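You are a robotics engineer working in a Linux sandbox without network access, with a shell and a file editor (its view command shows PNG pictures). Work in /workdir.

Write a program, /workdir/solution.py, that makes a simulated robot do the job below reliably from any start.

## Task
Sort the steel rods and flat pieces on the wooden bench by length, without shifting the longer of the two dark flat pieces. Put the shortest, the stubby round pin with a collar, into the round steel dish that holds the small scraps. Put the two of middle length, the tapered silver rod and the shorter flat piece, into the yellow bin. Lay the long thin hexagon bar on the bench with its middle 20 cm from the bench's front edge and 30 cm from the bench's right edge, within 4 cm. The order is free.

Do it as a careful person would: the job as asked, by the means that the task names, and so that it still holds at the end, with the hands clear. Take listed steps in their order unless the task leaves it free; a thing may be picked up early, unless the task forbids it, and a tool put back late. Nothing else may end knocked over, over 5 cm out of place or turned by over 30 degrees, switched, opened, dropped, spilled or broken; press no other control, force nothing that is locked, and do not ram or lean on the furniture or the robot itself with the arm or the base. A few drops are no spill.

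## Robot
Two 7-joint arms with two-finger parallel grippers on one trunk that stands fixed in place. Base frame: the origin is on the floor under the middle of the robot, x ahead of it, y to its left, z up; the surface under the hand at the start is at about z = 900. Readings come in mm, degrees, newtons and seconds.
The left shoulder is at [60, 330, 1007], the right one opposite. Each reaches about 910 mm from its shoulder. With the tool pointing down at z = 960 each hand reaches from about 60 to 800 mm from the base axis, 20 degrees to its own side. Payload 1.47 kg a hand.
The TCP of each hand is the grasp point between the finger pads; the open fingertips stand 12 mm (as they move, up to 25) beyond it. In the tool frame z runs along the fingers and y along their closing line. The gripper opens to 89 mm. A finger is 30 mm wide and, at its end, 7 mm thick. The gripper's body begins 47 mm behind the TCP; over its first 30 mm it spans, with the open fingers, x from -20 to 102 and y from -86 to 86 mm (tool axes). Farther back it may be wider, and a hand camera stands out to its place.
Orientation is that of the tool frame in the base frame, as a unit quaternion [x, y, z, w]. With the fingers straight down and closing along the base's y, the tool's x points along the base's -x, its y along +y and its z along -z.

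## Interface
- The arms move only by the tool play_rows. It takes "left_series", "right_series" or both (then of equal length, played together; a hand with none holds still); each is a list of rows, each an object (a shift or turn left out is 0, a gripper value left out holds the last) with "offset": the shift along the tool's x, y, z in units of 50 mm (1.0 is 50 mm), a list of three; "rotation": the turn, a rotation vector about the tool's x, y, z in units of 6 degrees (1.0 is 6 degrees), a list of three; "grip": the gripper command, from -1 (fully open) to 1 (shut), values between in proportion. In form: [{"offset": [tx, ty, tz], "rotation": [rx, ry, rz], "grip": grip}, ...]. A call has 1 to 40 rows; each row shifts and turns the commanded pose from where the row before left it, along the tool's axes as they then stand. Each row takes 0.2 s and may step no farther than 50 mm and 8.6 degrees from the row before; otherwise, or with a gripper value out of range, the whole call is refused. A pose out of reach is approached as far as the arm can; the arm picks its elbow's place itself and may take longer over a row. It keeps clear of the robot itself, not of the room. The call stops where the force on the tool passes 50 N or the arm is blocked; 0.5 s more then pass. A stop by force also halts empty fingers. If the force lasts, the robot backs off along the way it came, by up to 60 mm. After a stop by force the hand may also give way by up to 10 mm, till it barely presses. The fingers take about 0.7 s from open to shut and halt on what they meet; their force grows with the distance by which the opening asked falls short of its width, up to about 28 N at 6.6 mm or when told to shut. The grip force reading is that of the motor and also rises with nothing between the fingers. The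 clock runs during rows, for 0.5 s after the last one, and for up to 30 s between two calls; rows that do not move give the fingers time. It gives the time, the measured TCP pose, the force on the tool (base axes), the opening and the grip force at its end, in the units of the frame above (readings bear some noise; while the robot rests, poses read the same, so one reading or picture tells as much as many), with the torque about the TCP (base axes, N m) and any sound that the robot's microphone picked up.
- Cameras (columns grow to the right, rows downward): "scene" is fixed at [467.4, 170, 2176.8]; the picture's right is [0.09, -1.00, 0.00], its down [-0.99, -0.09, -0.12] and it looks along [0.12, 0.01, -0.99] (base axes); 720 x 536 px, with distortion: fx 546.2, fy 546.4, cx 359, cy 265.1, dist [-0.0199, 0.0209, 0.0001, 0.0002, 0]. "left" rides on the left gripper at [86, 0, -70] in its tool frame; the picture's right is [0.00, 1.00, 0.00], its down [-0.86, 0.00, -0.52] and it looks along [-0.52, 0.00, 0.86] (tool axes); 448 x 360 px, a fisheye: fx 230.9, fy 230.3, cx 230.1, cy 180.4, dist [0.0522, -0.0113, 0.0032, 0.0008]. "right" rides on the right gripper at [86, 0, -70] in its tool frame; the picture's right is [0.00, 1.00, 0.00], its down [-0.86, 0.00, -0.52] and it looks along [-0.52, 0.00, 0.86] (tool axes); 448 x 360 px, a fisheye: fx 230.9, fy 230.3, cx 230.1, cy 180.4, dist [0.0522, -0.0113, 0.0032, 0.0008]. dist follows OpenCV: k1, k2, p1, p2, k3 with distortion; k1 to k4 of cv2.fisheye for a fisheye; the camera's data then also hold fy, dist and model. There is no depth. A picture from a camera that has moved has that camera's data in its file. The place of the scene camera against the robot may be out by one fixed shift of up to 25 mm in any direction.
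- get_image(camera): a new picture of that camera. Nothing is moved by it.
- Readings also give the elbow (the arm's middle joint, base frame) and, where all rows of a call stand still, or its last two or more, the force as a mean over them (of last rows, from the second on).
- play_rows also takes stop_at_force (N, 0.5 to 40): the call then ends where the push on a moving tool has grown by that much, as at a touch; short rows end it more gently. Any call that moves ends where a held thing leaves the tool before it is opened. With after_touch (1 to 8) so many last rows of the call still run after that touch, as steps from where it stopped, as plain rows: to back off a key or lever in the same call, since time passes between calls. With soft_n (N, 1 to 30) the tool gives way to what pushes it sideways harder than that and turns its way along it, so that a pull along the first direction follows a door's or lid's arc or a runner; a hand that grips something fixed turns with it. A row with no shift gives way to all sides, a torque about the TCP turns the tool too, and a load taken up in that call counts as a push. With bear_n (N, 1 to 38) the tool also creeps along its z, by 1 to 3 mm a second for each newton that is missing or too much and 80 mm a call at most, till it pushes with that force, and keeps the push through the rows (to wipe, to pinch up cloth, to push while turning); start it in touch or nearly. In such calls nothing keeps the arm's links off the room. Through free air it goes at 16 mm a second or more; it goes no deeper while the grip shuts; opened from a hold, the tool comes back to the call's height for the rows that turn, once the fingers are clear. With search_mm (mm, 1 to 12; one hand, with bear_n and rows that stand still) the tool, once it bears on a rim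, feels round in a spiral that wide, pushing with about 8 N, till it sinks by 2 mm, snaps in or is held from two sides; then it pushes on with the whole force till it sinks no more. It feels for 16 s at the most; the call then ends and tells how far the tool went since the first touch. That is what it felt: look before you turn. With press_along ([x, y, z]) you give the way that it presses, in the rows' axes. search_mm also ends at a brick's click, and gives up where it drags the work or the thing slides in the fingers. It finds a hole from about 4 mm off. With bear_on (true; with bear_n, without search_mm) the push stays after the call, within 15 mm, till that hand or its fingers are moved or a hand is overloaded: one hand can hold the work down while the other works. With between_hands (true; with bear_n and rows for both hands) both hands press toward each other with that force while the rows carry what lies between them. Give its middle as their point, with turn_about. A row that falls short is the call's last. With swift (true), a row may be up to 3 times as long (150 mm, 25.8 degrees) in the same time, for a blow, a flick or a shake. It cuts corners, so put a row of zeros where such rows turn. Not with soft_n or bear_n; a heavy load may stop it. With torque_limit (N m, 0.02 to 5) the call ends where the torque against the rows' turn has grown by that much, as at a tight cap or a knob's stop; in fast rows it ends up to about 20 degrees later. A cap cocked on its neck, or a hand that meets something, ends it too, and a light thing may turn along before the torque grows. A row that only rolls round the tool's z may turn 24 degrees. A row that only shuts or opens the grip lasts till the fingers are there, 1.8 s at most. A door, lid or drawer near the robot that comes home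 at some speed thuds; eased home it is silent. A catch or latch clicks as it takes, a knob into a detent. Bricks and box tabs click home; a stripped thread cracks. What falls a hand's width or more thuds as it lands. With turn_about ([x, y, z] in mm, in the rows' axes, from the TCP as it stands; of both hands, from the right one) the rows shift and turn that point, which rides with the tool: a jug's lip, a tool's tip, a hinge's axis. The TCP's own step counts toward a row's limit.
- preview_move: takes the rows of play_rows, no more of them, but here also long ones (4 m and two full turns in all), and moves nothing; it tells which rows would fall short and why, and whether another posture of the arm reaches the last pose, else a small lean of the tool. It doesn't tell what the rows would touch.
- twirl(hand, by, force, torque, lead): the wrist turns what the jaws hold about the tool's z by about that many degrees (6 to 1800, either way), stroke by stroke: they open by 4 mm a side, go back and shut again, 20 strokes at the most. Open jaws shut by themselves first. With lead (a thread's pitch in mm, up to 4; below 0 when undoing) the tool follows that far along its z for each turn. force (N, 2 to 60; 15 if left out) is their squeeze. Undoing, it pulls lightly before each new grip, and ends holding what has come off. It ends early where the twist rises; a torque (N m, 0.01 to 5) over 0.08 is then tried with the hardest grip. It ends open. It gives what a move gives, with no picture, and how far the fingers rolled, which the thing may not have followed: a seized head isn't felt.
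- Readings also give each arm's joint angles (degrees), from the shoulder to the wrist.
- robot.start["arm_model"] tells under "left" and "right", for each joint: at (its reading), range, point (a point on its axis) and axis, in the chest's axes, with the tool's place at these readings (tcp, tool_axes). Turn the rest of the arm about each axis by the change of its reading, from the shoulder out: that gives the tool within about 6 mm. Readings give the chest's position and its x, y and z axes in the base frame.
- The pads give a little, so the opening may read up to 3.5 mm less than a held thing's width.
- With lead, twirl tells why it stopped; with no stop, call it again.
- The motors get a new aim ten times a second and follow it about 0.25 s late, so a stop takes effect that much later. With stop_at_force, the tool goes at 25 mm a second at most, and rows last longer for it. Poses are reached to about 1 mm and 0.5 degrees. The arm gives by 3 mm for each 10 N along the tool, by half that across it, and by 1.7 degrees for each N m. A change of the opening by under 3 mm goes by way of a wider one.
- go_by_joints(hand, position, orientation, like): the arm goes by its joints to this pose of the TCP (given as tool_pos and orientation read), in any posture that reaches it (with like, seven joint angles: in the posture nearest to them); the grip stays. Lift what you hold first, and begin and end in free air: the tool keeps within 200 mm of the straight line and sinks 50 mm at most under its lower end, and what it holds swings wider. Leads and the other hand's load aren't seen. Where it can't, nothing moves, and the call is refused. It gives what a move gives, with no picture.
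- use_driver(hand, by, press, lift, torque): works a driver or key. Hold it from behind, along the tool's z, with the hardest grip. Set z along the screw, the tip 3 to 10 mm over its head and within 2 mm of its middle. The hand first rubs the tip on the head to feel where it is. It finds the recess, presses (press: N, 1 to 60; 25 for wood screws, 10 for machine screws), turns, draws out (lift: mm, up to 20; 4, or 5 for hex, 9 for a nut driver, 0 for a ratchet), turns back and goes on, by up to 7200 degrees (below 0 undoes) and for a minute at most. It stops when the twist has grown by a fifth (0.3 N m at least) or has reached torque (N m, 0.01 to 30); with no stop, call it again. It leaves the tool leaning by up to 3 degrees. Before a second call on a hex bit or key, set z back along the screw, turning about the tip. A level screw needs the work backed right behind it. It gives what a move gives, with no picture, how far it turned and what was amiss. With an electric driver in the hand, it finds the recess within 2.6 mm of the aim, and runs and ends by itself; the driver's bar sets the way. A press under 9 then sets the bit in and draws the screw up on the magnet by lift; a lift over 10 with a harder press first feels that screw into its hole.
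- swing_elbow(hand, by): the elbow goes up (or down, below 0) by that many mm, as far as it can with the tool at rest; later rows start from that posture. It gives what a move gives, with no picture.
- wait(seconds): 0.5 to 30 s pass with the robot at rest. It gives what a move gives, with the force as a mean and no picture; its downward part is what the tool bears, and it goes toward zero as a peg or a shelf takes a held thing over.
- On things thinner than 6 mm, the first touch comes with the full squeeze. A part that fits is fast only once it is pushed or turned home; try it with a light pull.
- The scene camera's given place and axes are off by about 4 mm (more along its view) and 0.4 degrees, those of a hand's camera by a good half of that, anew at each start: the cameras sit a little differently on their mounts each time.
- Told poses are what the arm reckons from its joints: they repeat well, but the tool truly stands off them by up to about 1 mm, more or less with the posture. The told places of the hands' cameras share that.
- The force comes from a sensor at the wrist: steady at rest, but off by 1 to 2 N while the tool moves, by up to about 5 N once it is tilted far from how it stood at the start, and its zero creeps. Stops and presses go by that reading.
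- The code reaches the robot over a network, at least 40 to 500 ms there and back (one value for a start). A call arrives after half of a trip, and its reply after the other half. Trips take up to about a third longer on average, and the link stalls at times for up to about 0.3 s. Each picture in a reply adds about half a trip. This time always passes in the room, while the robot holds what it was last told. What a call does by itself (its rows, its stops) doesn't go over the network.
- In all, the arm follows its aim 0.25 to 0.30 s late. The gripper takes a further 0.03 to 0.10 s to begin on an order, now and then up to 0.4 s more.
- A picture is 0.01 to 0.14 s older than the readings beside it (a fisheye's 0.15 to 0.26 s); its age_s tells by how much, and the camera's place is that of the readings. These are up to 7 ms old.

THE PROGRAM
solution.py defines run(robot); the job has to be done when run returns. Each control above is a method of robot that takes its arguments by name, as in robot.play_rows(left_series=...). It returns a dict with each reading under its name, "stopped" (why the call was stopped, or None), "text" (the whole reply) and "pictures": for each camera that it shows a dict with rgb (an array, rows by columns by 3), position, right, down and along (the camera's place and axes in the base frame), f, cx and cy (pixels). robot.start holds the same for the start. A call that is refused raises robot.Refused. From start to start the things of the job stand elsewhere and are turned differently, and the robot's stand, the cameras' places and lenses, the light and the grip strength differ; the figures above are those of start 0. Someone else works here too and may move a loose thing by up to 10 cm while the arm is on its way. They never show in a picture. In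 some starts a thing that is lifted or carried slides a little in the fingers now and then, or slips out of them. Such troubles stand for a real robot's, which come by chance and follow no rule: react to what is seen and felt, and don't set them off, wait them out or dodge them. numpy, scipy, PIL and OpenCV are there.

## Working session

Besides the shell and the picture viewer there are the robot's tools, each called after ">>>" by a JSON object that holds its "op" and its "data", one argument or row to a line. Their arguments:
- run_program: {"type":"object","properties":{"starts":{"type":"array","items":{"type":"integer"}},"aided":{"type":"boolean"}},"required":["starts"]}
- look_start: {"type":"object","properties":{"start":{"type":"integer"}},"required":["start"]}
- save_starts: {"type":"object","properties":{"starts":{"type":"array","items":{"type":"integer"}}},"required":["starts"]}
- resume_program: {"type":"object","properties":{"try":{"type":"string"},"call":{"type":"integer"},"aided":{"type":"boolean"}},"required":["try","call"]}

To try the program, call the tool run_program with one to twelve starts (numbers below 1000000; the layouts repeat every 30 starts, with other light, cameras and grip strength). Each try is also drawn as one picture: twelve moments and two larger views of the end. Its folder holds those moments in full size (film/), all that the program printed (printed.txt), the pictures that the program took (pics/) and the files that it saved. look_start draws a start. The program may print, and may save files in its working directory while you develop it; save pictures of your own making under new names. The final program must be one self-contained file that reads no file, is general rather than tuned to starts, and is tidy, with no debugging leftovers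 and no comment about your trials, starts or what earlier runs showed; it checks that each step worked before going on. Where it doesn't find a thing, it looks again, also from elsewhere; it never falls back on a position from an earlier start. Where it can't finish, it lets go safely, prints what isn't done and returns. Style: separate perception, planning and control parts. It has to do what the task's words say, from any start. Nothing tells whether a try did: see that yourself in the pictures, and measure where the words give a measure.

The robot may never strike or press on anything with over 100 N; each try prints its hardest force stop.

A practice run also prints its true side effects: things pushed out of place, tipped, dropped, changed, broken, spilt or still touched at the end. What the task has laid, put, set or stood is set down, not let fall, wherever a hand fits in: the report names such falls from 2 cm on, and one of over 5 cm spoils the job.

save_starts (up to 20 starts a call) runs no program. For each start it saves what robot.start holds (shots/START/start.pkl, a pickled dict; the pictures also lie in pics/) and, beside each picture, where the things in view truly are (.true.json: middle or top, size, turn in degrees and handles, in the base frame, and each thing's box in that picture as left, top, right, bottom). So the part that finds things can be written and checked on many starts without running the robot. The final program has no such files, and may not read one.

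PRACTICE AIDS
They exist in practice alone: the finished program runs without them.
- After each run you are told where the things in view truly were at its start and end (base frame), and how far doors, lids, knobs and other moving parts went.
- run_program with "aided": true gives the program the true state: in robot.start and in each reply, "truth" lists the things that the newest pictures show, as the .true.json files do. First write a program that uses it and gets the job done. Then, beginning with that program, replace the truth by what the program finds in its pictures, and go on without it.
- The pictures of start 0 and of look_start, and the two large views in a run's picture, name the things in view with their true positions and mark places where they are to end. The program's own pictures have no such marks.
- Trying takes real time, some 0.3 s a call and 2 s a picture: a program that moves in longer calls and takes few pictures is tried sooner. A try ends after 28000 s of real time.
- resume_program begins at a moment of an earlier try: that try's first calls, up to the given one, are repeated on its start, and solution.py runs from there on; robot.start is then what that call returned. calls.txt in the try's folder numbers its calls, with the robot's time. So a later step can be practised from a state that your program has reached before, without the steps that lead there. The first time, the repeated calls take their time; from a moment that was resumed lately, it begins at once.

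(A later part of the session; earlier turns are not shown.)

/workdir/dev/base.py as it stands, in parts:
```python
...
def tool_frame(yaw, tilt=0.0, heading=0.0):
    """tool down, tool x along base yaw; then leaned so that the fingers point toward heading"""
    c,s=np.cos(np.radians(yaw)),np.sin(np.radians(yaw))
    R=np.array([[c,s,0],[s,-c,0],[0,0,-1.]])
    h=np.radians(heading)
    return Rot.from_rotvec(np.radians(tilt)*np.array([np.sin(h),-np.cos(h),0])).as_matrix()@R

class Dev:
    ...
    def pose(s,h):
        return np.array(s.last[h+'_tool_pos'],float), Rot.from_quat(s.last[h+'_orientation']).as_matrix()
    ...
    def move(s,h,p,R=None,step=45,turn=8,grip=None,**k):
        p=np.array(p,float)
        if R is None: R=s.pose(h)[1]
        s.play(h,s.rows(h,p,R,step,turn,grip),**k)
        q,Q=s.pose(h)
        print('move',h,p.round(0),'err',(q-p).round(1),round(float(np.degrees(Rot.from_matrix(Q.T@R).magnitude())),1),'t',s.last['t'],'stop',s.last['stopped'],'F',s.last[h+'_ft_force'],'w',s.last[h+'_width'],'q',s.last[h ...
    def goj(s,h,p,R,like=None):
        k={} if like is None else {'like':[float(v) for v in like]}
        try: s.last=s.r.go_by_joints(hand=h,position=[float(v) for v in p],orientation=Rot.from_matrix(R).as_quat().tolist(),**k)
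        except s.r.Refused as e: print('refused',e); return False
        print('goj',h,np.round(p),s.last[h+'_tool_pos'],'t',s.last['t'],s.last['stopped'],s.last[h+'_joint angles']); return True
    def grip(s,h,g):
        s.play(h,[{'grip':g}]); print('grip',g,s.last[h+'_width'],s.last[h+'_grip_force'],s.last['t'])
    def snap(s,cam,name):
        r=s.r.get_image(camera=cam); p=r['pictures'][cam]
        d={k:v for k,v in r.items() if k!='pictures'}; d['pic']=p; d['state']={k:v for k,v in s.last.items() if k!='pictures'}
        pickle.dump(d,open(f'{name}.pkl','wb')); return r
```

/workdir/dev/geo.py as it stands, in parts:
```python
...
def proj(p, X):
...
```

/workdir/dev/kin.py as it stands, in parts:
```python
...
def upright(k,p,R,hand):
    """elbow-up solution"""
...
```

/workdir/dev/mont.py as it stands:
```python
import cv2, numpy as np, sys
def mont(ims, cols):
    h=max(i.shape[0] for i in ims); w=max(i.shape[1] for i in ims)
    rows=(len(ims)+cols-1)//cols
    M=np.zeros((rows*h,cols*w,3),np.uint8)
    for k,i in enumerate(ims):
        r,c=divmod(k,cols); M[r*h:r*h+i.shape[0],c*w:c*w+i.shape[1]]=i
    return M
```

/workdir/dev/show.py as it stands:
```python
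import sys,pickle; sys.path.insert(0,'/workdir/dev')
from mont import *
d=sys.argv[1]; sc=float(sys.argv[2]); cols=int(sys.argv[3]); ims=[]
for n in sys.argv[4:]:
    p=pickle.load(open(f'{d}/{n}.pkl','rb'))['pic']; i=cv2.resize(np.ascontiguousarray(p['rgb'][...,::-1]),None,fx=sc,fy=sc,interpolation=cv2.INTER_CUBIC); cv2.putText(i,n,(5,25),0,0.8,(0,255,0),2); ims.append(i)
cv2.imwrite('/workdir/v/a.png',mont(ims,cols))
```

View /workdir/v/a.png

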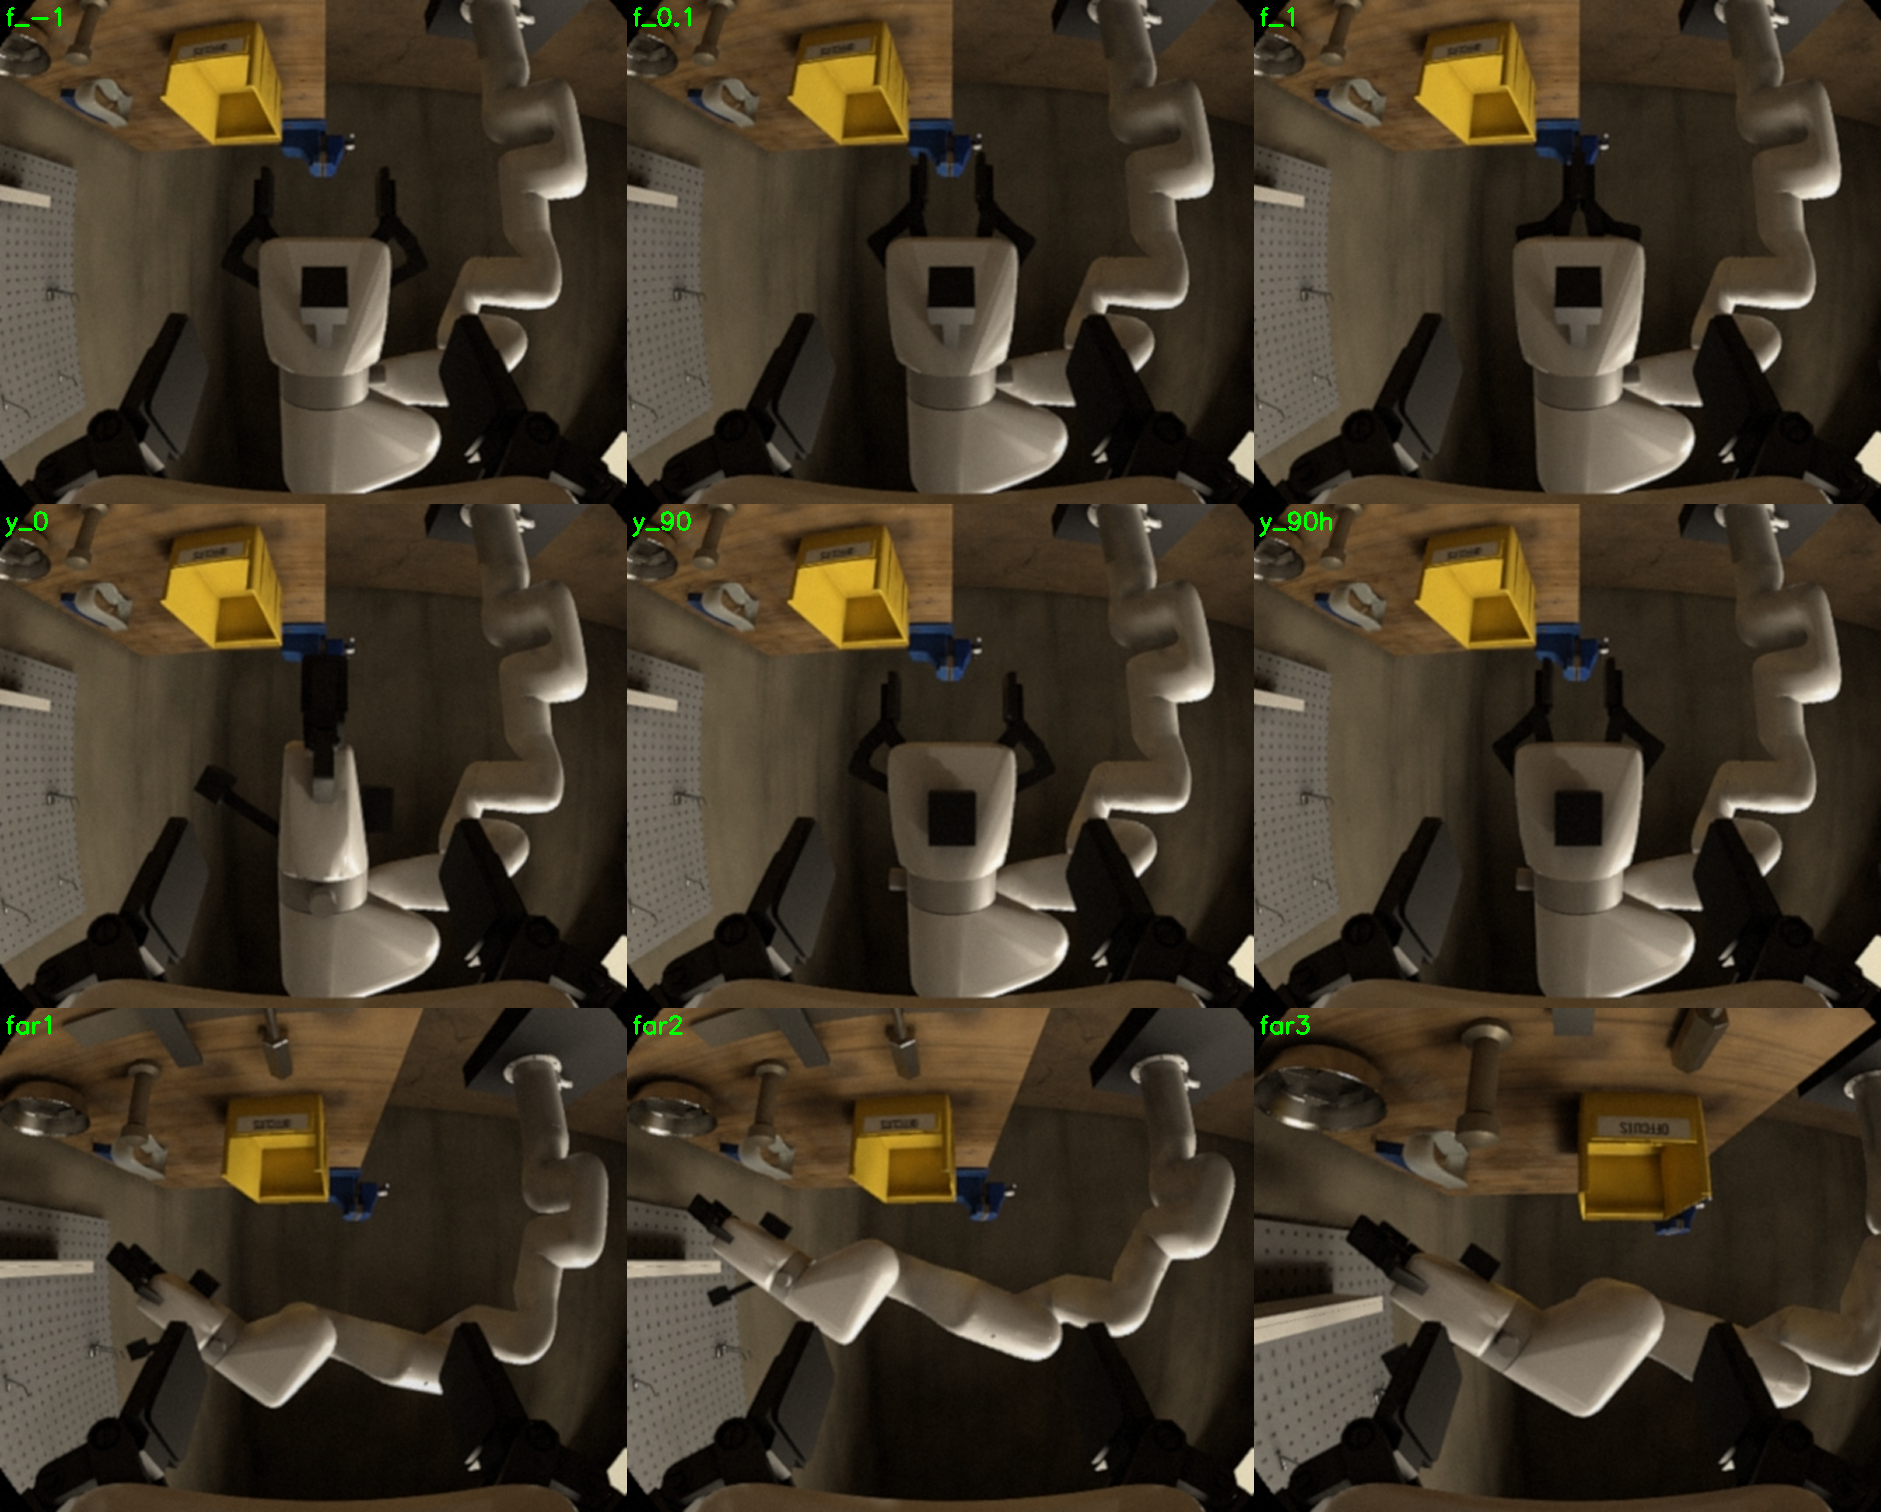

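```bash
cd /workdir; cat > dev/rect.py <<'E'
import sys; sys.path.insert(0,'/workdir/dev')
from geo import *; from mont import mont
from scipy.spatial.transform import Rotation as Rot
def load(d,n): return pickle.load(open(f'/workdir/runs/{d}/{n}.pkl','rb'))
def grid(p,o,ex,ey,xr,yr,sc=3,step=20,gain=1.8,label=''):
    xs=np.arange(xr[0],xr[1],1/sc); ys=np.arange(yr[0],yr[1],1/sc); X,Y=np.meshgrid(xs,ys)
    uv=proj(p,np.asarray(o)+X[...,None]*np.asarray(ex)+Y[...,None]*np.asarray(ey)).astype(np.float32)
    im=cv2.remap(np.ascontiguousarray(p['rgb'][...,::-1]),uv[...,0],uv[...,1],cv2.INTER_CUBIC)
    im=(255*(im/255.)**(1/gain)).astype(np.uint8); ov=im.copy()
    for x in range(int(np.ceil(xr[0]/step))*step,int(xr[1]),step):
        u=int((x-xr[0])*sc); cv2.line(ov,(u,0),(u,im.shape[0]),(255,255,0),1); cv2.putText(im,str(x),(u+1,10),0,0.35,(0,255,255),1);cv2.putText(ov,str(x),(u+1,10),0,0.35,(0,255,255),1)
    for y in range(int(np.ceil(yr[0]/step))*step,int(yr[1]),step):
        v=int((y-yr[0])*sc); cv2.line(ov,(0,v),(im.shape[1],v),(255,255,0),1); cv2.putText(im,str(y),(0,v-1),0,0.35,(0,255,255),1);cv2.putText(ov,str(y),(0,v-1),0,0.35,(0,255,255),1)
    im=cv2.addWeighted(im,.7,ov,.3,0); cv2.putText(im,label,(30,35),0,0.7,(0,255,0),2)
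    return im
E
cat > /tmp/a.py <<'E'
import sys; sys.path.insert(0,'/workdir/dev')
from rect import *
ims=[]
for n in ('f_-1','f_-0.3','f_0.1','f_0.3','y_0'):
    d=load('004_start2',n); s=d['state']; R=Rot.from_quat(s['left_orientation']).as_matrix()
    ims.append(grid(d['pic'],s['left_tool_pos'],R[:,0] if n=='y_0' else R[:,1],R[:,2],(-110,120),(-200,40),2.6,label=n))
d=load('004_start2','far3'); c=np.array([727,138,900.]); v=c-d['pic']['position']; v[2]=0; v/=np.linalg.norm(v)
ims.append(grid(d['pic'],c,[-v[1],v[0],0],[0,0,-1],(-60,60),(-125,15),4.4,10,label='pin'))
cv2.imwrite('v/a.png',mont(ims,3))
E
python3 /tmp/a.py
```

```text
(no output)
```

View /workdir/v/a.png

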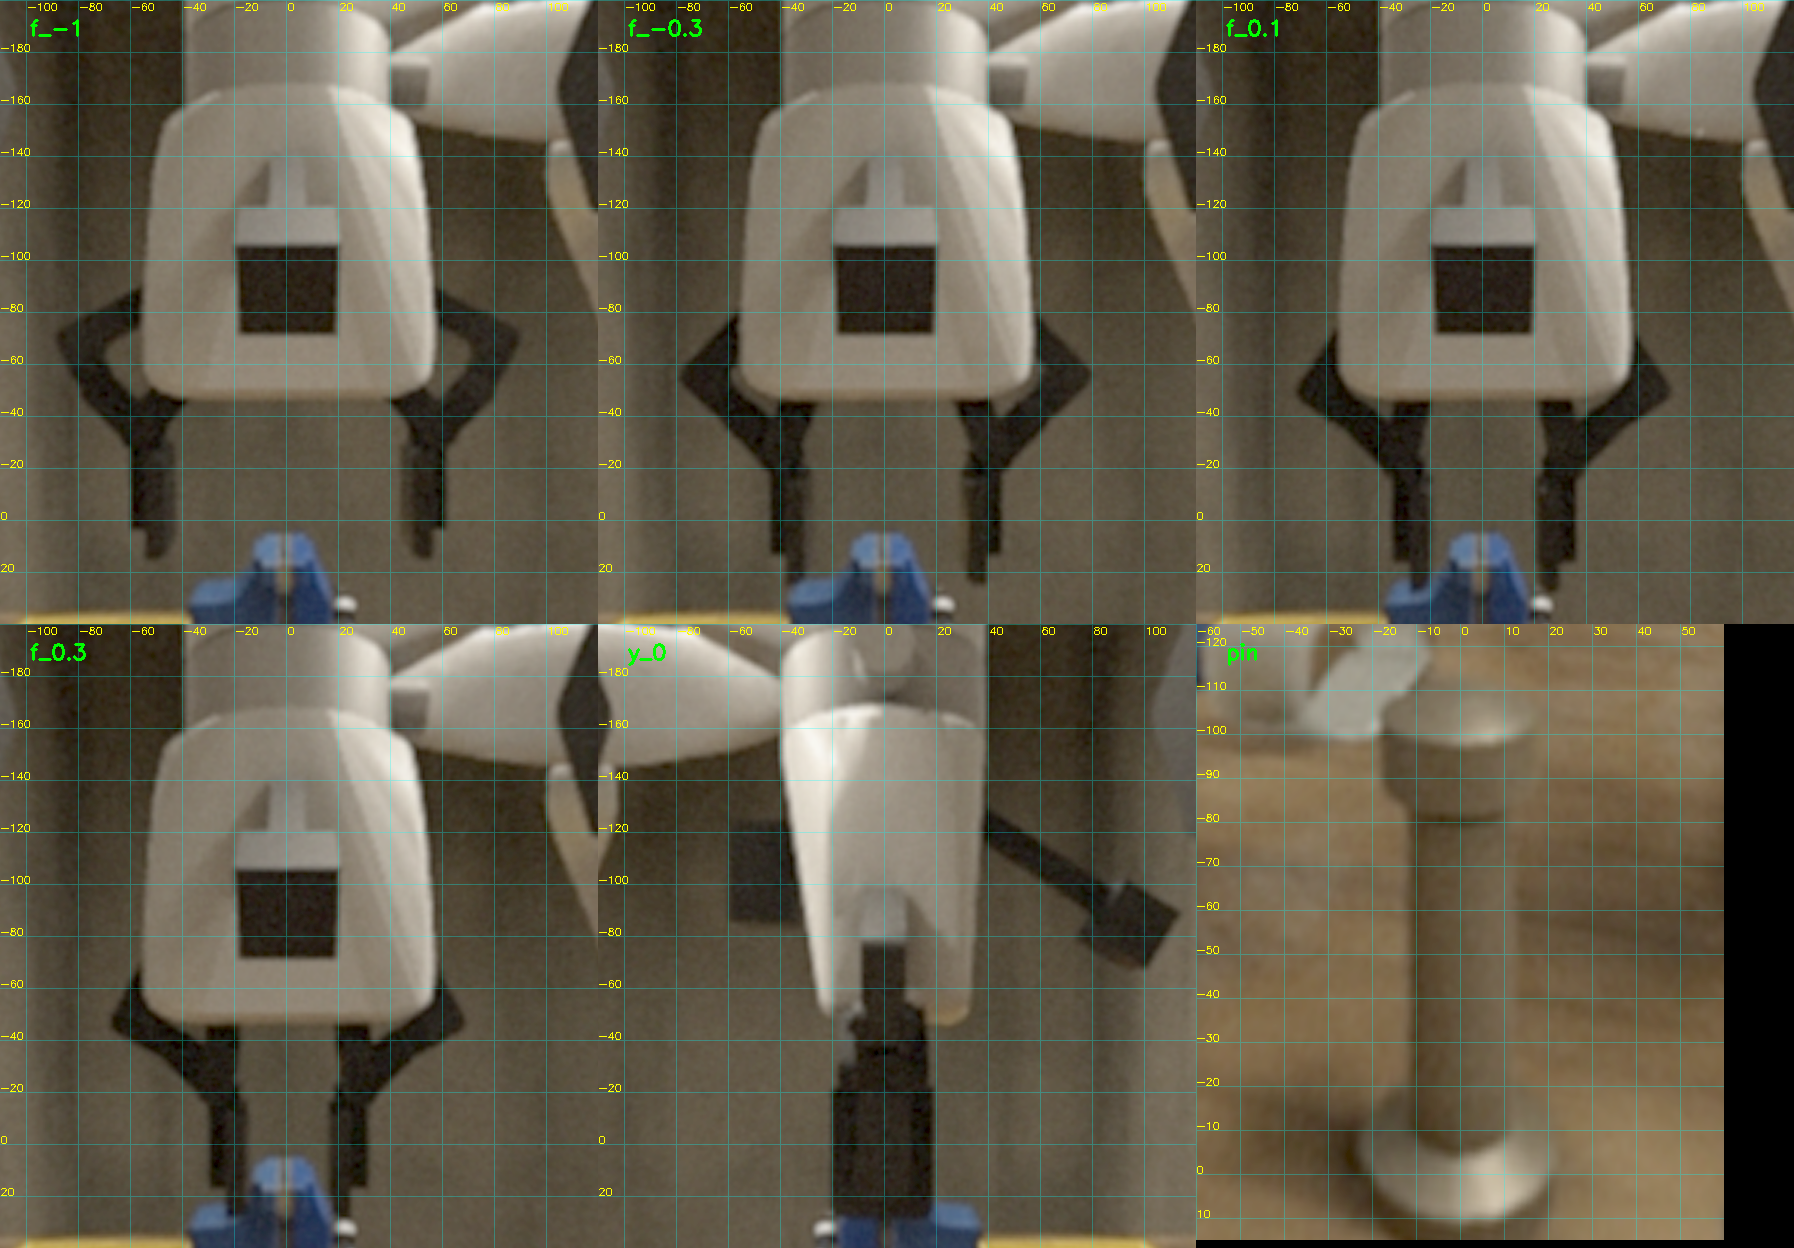

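```bash
cd /workdir; cat > solution.py <<'E'
import sys; sys.path.insert(0,'/workdir/dev')
from base import *; from kin import *
np.set_printoptions(suppress=True,precision=1,linewidth=150)
def run(robot):
    d=Dev(robot); K={h:Kin(robot.start,h) for h in ('left','right')}
    def go(h,p,R):
        q=upright(K[h],np.array(p,float),R,h); return d.goj(h,p,R,q)
    def tr(name,*ns):
        r=d.snap('left',name); r2=robot.get_image(camera='scene')
        T={t['name']:t for t in r['truth']+r2['truth']}
        print('   ',name,'tq',d.last['left_torque'],*[(n,T[n]['centre'],T[n]['yaw'],T[n]['tilt']) for n in ns if n in T])
    G=lambda w:1-2*w/88.8
    S,B,D,P='sawn flat bar','offcut bin','drift pin','locating pin'
    R=tool_frame(-90)
    d.move('right',[330,-400,1250]); go('left',[653,-3,1100],R); d.grip('left',G(55)); tr('s0',S)
    d.move('left',[653,-3,1000],R); tr('s1',S)
    d.move('left',[653,-3,929],R,step=15); tr('s2',S)
    d.grip('left',1); tr('s3',S,'flat bar')
    d.move('left',[653,-3,960],R,step=10); tr('s4',S,'flat bar'); print(robot.wait(seconds=0.5)['text'][:200])
    d.move('left',[653,-3,1080],R,step=30); 
    R=tool_frame(-88); c=np.array([569,362,0.]); f=R[:,0]; s=R[:,1]; Z=np.array([0,0,1.])
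    d.move('left',[500,100,1080],R,step=30);d.move('left',c+12*f+1080*Z,R,step=30); tr('b0',S,B)
    d.move('left',c+12*f+1010*Z,R,step=20,stop_at_force=3); tr('b1',S,B)
    d.move('left',c+12*f+932*Z,R,step=10,stop_at_force=3); tr('b2',S,B)
    if not d.last['stopped']:
        for a,b in ((10,0),(-10,0),(0,0),(0,10),(0,-10),(0,0)):
            d.move('left',c+(12+a)*f+b*s+932*Z,R,step=4); tr(f'b_{a}_{b}',S,B)
        d.move('left',d.pose('left')[0]-25*Z,R,step=2,stop_at_force=3); tr('b3',S,B)
        d.grip('left',G(37)); tr('b4',S,B)
        d.move('left',d.pose('left')[0]+170*Z,R,step=20); tr('b5',S,B)
E
```

```text
(no output)
```

>>> {"op": "run_program", "data": {
  "starts": [2],
  "aided": true
}}

```text
start 2: the program ran to its end; ended at 68 s after 56 calls; force stops 0; side effects: none; picture: runs/005_start2/film.png
truly, at the start (base frame, mm): locating pin middle [727.0, 138.0, 955.0], turned 7.0 degrees; scrap dish middle [910.0, 146.0, 921.0], turned 163.0 degrees; drift pin middle [550.0, 70.0, 914.0], turned -90.0 degrees; offcut bin middle [569.0, 362.0, 962.0], turned 2.0 degrees; sawn flat bar middle [653.0, 9.0, 912.0], turned -90.0 degrees; hexagon bar middle [620.0, -140.0, 910.0], turned 180.0 degrees; fitting bench top top [725.0, -20.0, 900.0], turned -90.0 degrees; flat bar middle [620.0, 40.0, 904.0], turned 180.0 degrees
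truly, at the end (base frame, mm): locating pin middle [727.0, 138.0, 955.0], turned 7.0 degrees; scrap dish middle [910.0, 146.0, 921.0], turned 163.0 degrees; drift pin middle [550.0, 70.0, 914.0], turned -90.0 degrees; offcut bin middle [571.0, 361.0, 962.0], turned 2.0 degrees; sawn flat bar middle [567.0, 362.0, 909.0], turned -88.0 degrees; hexagon bar middle [620.0, -140.0, 910.0], turned 180.0 degrees; fitting bench top top [725.0, -20.0, 900.0], turned -90.0 degrees; flat bar middle [620.0, 40.0, 904.0], turned 180.0 degrees; left fitting bench drawer middle [599.0, 429.0, 778.0], slid to 0.0 (shut 0.0, open 415.0); safety goggles middle [910.0, 400.0, 937.0], turned -90.0 degrees; steel offcut middle [894.0, 175.0, 918.0], turned -127.0 degrees; vice jaw middle [405.0, 720.0, 970.0], slid to -0.0 (shut 0.0, open 80.0); steel offcut middle [879.0, 131.0, 918.0], turned 13.0 degrees
truly, parts that move: right fitting bench drawer slides from 0 (shut) to 415 (open) mm: 0 at the start, 0 to 0 on the way, 0 at the end; left fitting bench drawer slides from 0 (shut) to 415 (open) mm: 0 at the start, 0 to 0 on the way, 0 at the end; vice jaw slides from 0 (shut) to 80 (open) mm: -0 at the start, -0 to -0 on the way, -0 at the end; vice screw bar turns from 0 (shut) to 200 (open) degrees: -0 at the start, -0 to -0 on the way, -0 at the end
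 0.2  0.5 -0.5] 0.5 t 41.7 stop None F [0.0, 0.6, -5.0] w 29.9 q [29.5, 11.4, -32.8, 111.0, 7.6, 59.9, -94.8] []
    b_10_0 tq [-0.03, -0.03, 0.01] ('sawn flat bar', [570.0, 352.0, 916.0], -88.0, 3) ('offcut bin', [569.0, 354.0, 962.0], 2.0, 0)
move left [569. 360. 932.] err [-0.5  1.1  0.4] 0.4 t 44.9 stop None F [0.0, -0.2, -4.9] w 29.9 q [28.1, 10.8, -33.5, 111.7, 7.0, 59.1, -96.6] []
    b_-10_0 tq [-0.03, 0.0, 0.0] ('sawn flat bar', [568.0, 372.0, 916.0], -88.0, 3) ('offcut bin', [568.0, 371.0, 962.0], 2.0, 0)
move left [569. 350. 932.] err [ 0.3 -1.2 -0.2] 0.3 t 47.7 stop None F [-0.2, 0.7, -4.7] w 29.9 q [28.6, 11.3, -32.8, 111.0, 7.2, 59.8, -95.4] []
    b_0_0 tq [-0.07, -0.01, -0.01] ('sawn flat bar', [569.0, 361.0, 916.0], -88.0, 3) ('offcut bin', [569.0, 363.0, 962.0], 2.0, 0)
move left [559. 350. 932.] err [-0.2  0.   0. ] 0.3 t 50.6 stop None F [0.6, -0.2, -5.2] w 29.9 q [29.2, 9.0, -33.0, 113.5, 5.4, 59.1, -94.3] []
    b_0_10 tq [-0.03, 0.01, 0.0] ('sawn flat bar', [559.0, 362.0, 916.0], -88.0, 4) ('offcut bin', [564.0, 362.0, 962.0], 1.0, 0)
move left [579. 350. 932.] err [-0.   0.1 -0.1] 0.2 t 54.0 stop None F [-0.3, 0.2, -5.0] w 29.9 q [27.8, 13.1, -32.4, 108.9, 7.9, 60.2, -95.9] []
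    b_0_-10 tq [-0.09, -0.04, -0.01] ('sawn flat bar', [579.0, 363.0, 916.0], -88.0, 3) ('offcut bin', [574.0, 361.0, 962.0], 2.0, 0)
move left [569. 350. 932.] err [ 0.7 -0.5 -0.3] 0.5 t 56.8 stop None F [-0.1, -0.1, -5.0] w 29.9 q [28.0, 11.2, -32.4, 111.2, 7.4, 59.6, -95.6] []
    b_0_0 tq [-0.05, -0.01, 0.01] ('sawn flat bar', [570.0, 362.0, 916.0], -88.0, 3) ('offcut bin', [574.0, 361.0, 962.0], 2.0, 0)
move left [570. 350. 907.] err [-0.2  0.2 23.8] 0.2 t 59.6 stop stopped in row 3 (left hand): the force on the tool changed by as much as was asked; the commanded pose now lies on the row's line, as far along as the tool got F [-0.1, 0.1, -4.5] w 29.9 q [28.1, 11.2, -32.3, 111.3, 7.1, 59.3, -95.4] []
    b3 tq [-0.11, 0.01, -0.01] ('sawn flat bar', [570.0, 362.0, 915.0], -88.0, 3) ('offcut bin', [574.0, 361.0, 962.0], 2.0, 0)
grip 0.16666666666666663 37.4 0.1 62.1
    b4 tq [0.0, -0.03, 0.0] ('sawn flat bar', [567.0, 362.0, 909.0], -88.0, 0) ('offcut bin', [571.0, 361.0, 962.0], 2.0, 0)
move left [ 570.  350. 1100.] err [-0.7  0.  -0.1] 0.1 t 66.1 stop None F [0.2, -0.1, -0.1] w 37.4 q [26.2, 7.7, -31.4, 87.0, 4.2, 86.3, -93.2] []
    b5 tq [0.01, 0.01, -0.01] ('sawn flat bar', [567.0, 362.0, 909.0], -88.0, 0) ('offcut bin', [571.0, 361.0, 962.0], 2.0, 0)
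```

```bash
cd /workdir; head -42 runs/005_start2/printed.txt | cut -c1-170 | grep -v '^left_\|^t:'; python3 dev/show.py runs/005_start2 1.3 3 s0 s1 s2 s4 b0 b1 b2 b_10_0 b4
```

```text
move right [ 330. -400. 1250.] err [0.3 1.4 0.3] 0.0 t 2.8 stop None F [0.0, 0.0, 0.3] w 88.9 q [60.1, -40.4, -33.5, 91.4, -24.8, 121.4, -160.3] []
refused it found no way there; nothing moved
grip -0.23873873873873874 54.7 0.1 5.0
    s0 tq [0.03, -0.01, 0.0] ('sawn flat bar', [653.0, 9.0, 912.0], -90.0, 4)
move left [ 653.   -3. 1000.] err [-1.6 -0.5  0.3] 0.4 t 9.8 stop None F [-0.7, -0.5, 0.2] w 54.7 q [34.9, 55.6, -20.2, 29.0, 16.8, 96.6, -64.9] []
    s1 tq [0.06, -0.08, -0.02] ('sawn flat bar', [653.0, 9.0, 912.0], -90.0, 4)
move left [653.  -3. 929.] err [ 1.5  1.6 -0.6] 0.2 t 13.0 stop None F [0.1, -0.3, 0.8] w 54.7 q [39.0, 49.9, -20.5, 51.7, 15.9, 80.7, -67.2] []
    s2 tq [0.05, 0.0, 0.0] ('sawn flat bar', [653.0, 9.0, 912.0], -90.0, 4)
grip 1 29.9 27.7 15.6
    s3 tq [0.0, 0.03, 0.01] ('sawn flat bar', [654.0, 10.0, 912.0], -90.0, 4) ('flat bar', [620.0, 40.0, 904.0], 180.0, 0)
move left [653.  -3. 960.] err [0.8 0.6 0.1] 0.2 t 18.9 stop None F [0.2, -0.3, -5.2] w 29.9 q [37.8, 50.5, -20.0, 45.3, 15.4, 86.1, -66.3] []
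    s4 tq [-0.02, 0.02, -0.01] ('sawn flat bar', [654.0, 10.0, 944.0], -90.0, 3) ('flat bar', [620.0, 40.0, 904.0], 180.0, 0)
move left [ 653.   -3. 1080.] err [ -0.3   1.1 -79.6] 0.2 t 23.0 stop None F [0.0, -0.1, -5.1] w 29.9 q [32.5, 59.7, -17.4, 20.7, 15.3, 100.2, -63.6] []
move left [ 500.  100. 1080.] err [-0.6  0.  -0.7] 0.4 t 25.7 stop None F [-0.1, 0.3, -4.9] w 29.9 q [44.5, 3.7, -17.7, 94.3, 1.4, 82.2, -61.2] []
move left [ 569.  350. 1080.] err [1.9 0.2 0.4] 0.3 t 28.5 stop None F [-0.1, -0.7, -5.3] w 29.9 q [25.0, 7.7, -29.8, 90.1, 3.8, 83.3, -93.2] []
    b0 tq [0.03, -0.02, 0.01] ('sawn flat bar', [571.0, 362.0, 1065.0], -88.0, 3) ('offcut bin', [569.0, 362.0, 962.0], 2.0, 0)
move left [ 569.  350. 1010.] err [ 0.2  0.4 -0.2] 0.2 t 33.5 stop None F [-0.1, -0.1, -5.1] w 29.9 q [24.8, 7.3, -28.8, 102.1, 3.6, 71.7, -93.1] []
    b1 tq [-0.03, -0.01, -0.01] ('sawn flat bar', [569.0, 362.0, 995.0], -88.0, 3) ('offcut bin', [569.0, 362.0, 962.0], 2.0, 0)
move left [569. 350. 932.] err [ 0.3 -0.9  0.9] 0.5 t 38.9 stop None F [-0.2, 0.0, -5.0] w 29.9 q [29.4, 10.9, -33.5, 111.5, 6.7, 59.2, -94.6] []
    b2 tq [-0.05, -0.03, 0.0] ('sawn flat bar', [569.0, 361.0, 917.0], -88.0, 4) ('offcut bin', [569.0, 362.0, 962.0], 2.0, 0)
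move left [570. 340. 932.] err [ 0.2  0.5 -0.5] 0.5 t 41.7 stop None F [0.0, 0.6, -5.0] w 29.9 q [29.5, 11.4, -32.8, 111.0, 7.6, 59.9, -94.8] []
    b_10_0 tq [-0.03, -0.03, 0.01] ('sawn flat bar', [570.0, 352.0, 916.0], -88.0, 3) ('offcut bin', [569.0, 354.0, 962.0], 2.0, 0)
move left [569. 360. 932.] err [-0.5  1.1  0.4] 0.4 t 44.9 stop None F [0.0, -0.2, -4.9] w 29.9 q [28.1, 10.8, -33.5, 111.7, 7.0, 59.1, -96.6] []
    b_-10_0 tq [-0.03, 0.0, 0.0] ('sawn flat bar', [568.0, 372.0, 916.0], -88.0, 3) ('offcut bin', [568.0, 371.0, 962.0], 2.0, 0)
move left [569. 350. 932.] err [ 0.3 -1.2 -0.2] 0.3 t 47.7 stop None F [-0.2, 0.7, -4.7] w 29.9 q [28.6, 11.3, -32.8, 111.0, 7.2, 59.8, -95.4] []
    b_0_0 tq [-0.07, -0.01, -0.01] ('sawn flat bar', [569.0, 361.0, 916.0], -88.0, 3) ('offcut bin', [569.0, 363.0, 962.0], 2.0, 0)
move left [559. 350. 932.] err [-0.2  0.   0. ] 0.3 t 50.6 stop None F [0.6, -0.2, -5.2] w 29.9 q [29.2, 9.0, -33.0, 113.5, 5.4, 59.1, -94.3] []
    b_0_10 tq [-0.03, 0.01, 0.0] ('sawn flat bar', [559.0, 362.0, 916.0], -88.0, 4) ('offcut bin', [564.0, 362.0, 962.0], 1.0, 0)
move left [579. 350. 932.] err [-0.   0.1 -0.1] 0.2 t 54.0 stop None F [-0.3, 0.2, -5.0] w 29.9 q [27.8, 13.1, -32.4, 108.9, 7.9, 60.2, -95.9] []
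    b_0_-10 tq [-0.09, -0.04, -0.01] ('sawn flat bar', [579.0, 363.0, 916.0], -88.0, 3) ('offcut bin', [574.0, 361.0, 962.0], 2.0, 0)
move left [569. 350. 932.] err [ 0.7 -0.5 -0.3] 0.5 t 56.8 stop None F [-0.1, -0.1, -5.0] w 29.9 q [28.0, 11.2, -32.4, 111.2, 7.4, 59.6, -95.6] []
    b_0_0 tq [-0.05, -0.01, 0.01] ('sawn flat bar', [570.0, 362.0, 916.0], -88.0, 3) ('offcut bin', [574.0, 361.0, 962.0], 2.0, 0)
move left [570. 350. 907.] err [-0.2  0.2 23.8] 0.2 t 59.6 stop stopped in row 3 (left hand): the force on the tool changed by as much as was asked; the commanded pose no
    b3 tq [-0.11, 0.01, -0.01] ('sawn flat bar', [570.0, 362.0, 915.0], -88.0, 3) ('offcut bin', [574.0, 361.0, 962.0], 2.0, 0)
grip 0.16666666666666663 37.4 0.1 62.1
```

View /workdir/v/a.png

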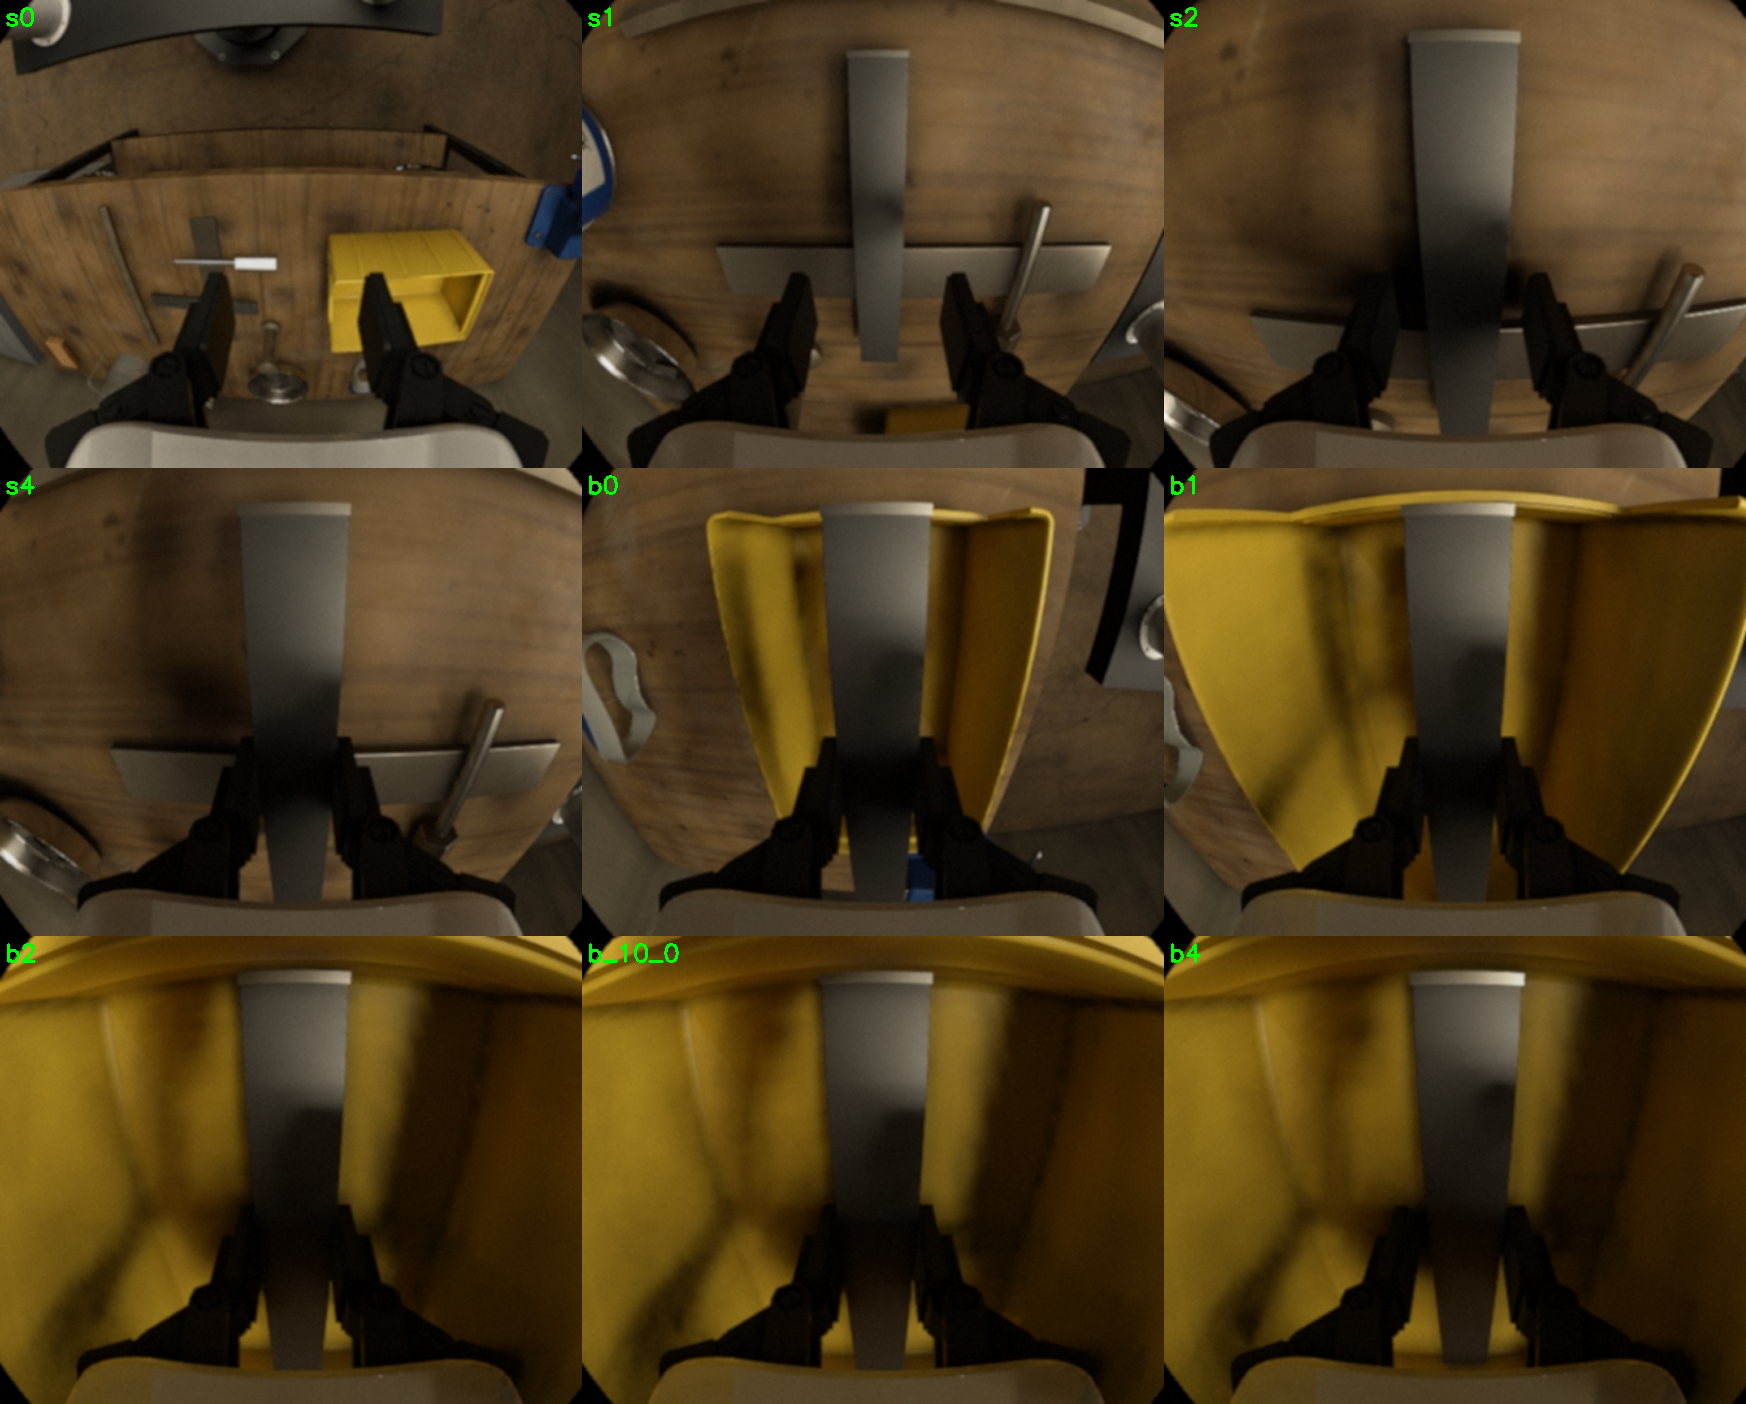

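```bash
cd /workdir; cat > /tmp/a.py <<'E'
import sys; sys.path.insert(0,'/workdir/dev')
from rect import *
ims=[]
d=load('003_start12','dish1'); ims.append(grid(d['pic'],[710,160,922],[1,0,0],[0,-1,0],(-90,90),(-90,90),3.3,20,gain=2.2,label='dish 922'))
ims.append(grid(d['pic'],[710,160,942],[1,0,0],[0,-1,0],(-90,90),(-90,90),3.3,20,gain=2.2,label='dish 942'))
d=load('003_start12','drift0'); ims.append(grid(d['pic'],[350,70,914],[0,-1,0],[-1,0,0],(-100,100),(-60,60),3,10,gain=1.5,label='drift'))
f=np.array([np.cos(np.radians(178)),np.sin(np.radians(178)),0]); s=np.array([f[1],-f[0],0])
d=load('003_start12','bin0'); ims.append(grid(d['pic'],[469,299,1025],f,s,(-130,130),(-90,90),2.3,20,gain=1.0,label='bin 1025'))
d=load('003_start12','bin1'); ims.append(grid(d['pic'],[469,299,1025],f,s,(-130,130),(-90,90),2.3,20,gain=1.0,label='bin 1025'))
d=load('003_start12','bin2'); ims.append(grid(d['pic'],np.array([469,299,0])+117*f,s,[0,0,-1],(-90,90),(-1040,-890),2.8,20,gain=1.0,label='bin front'))
cv2.imwrite('v/a.png',mont(ims,3))
E
python3 /tmp/a.py
```

```text
(no output)
```

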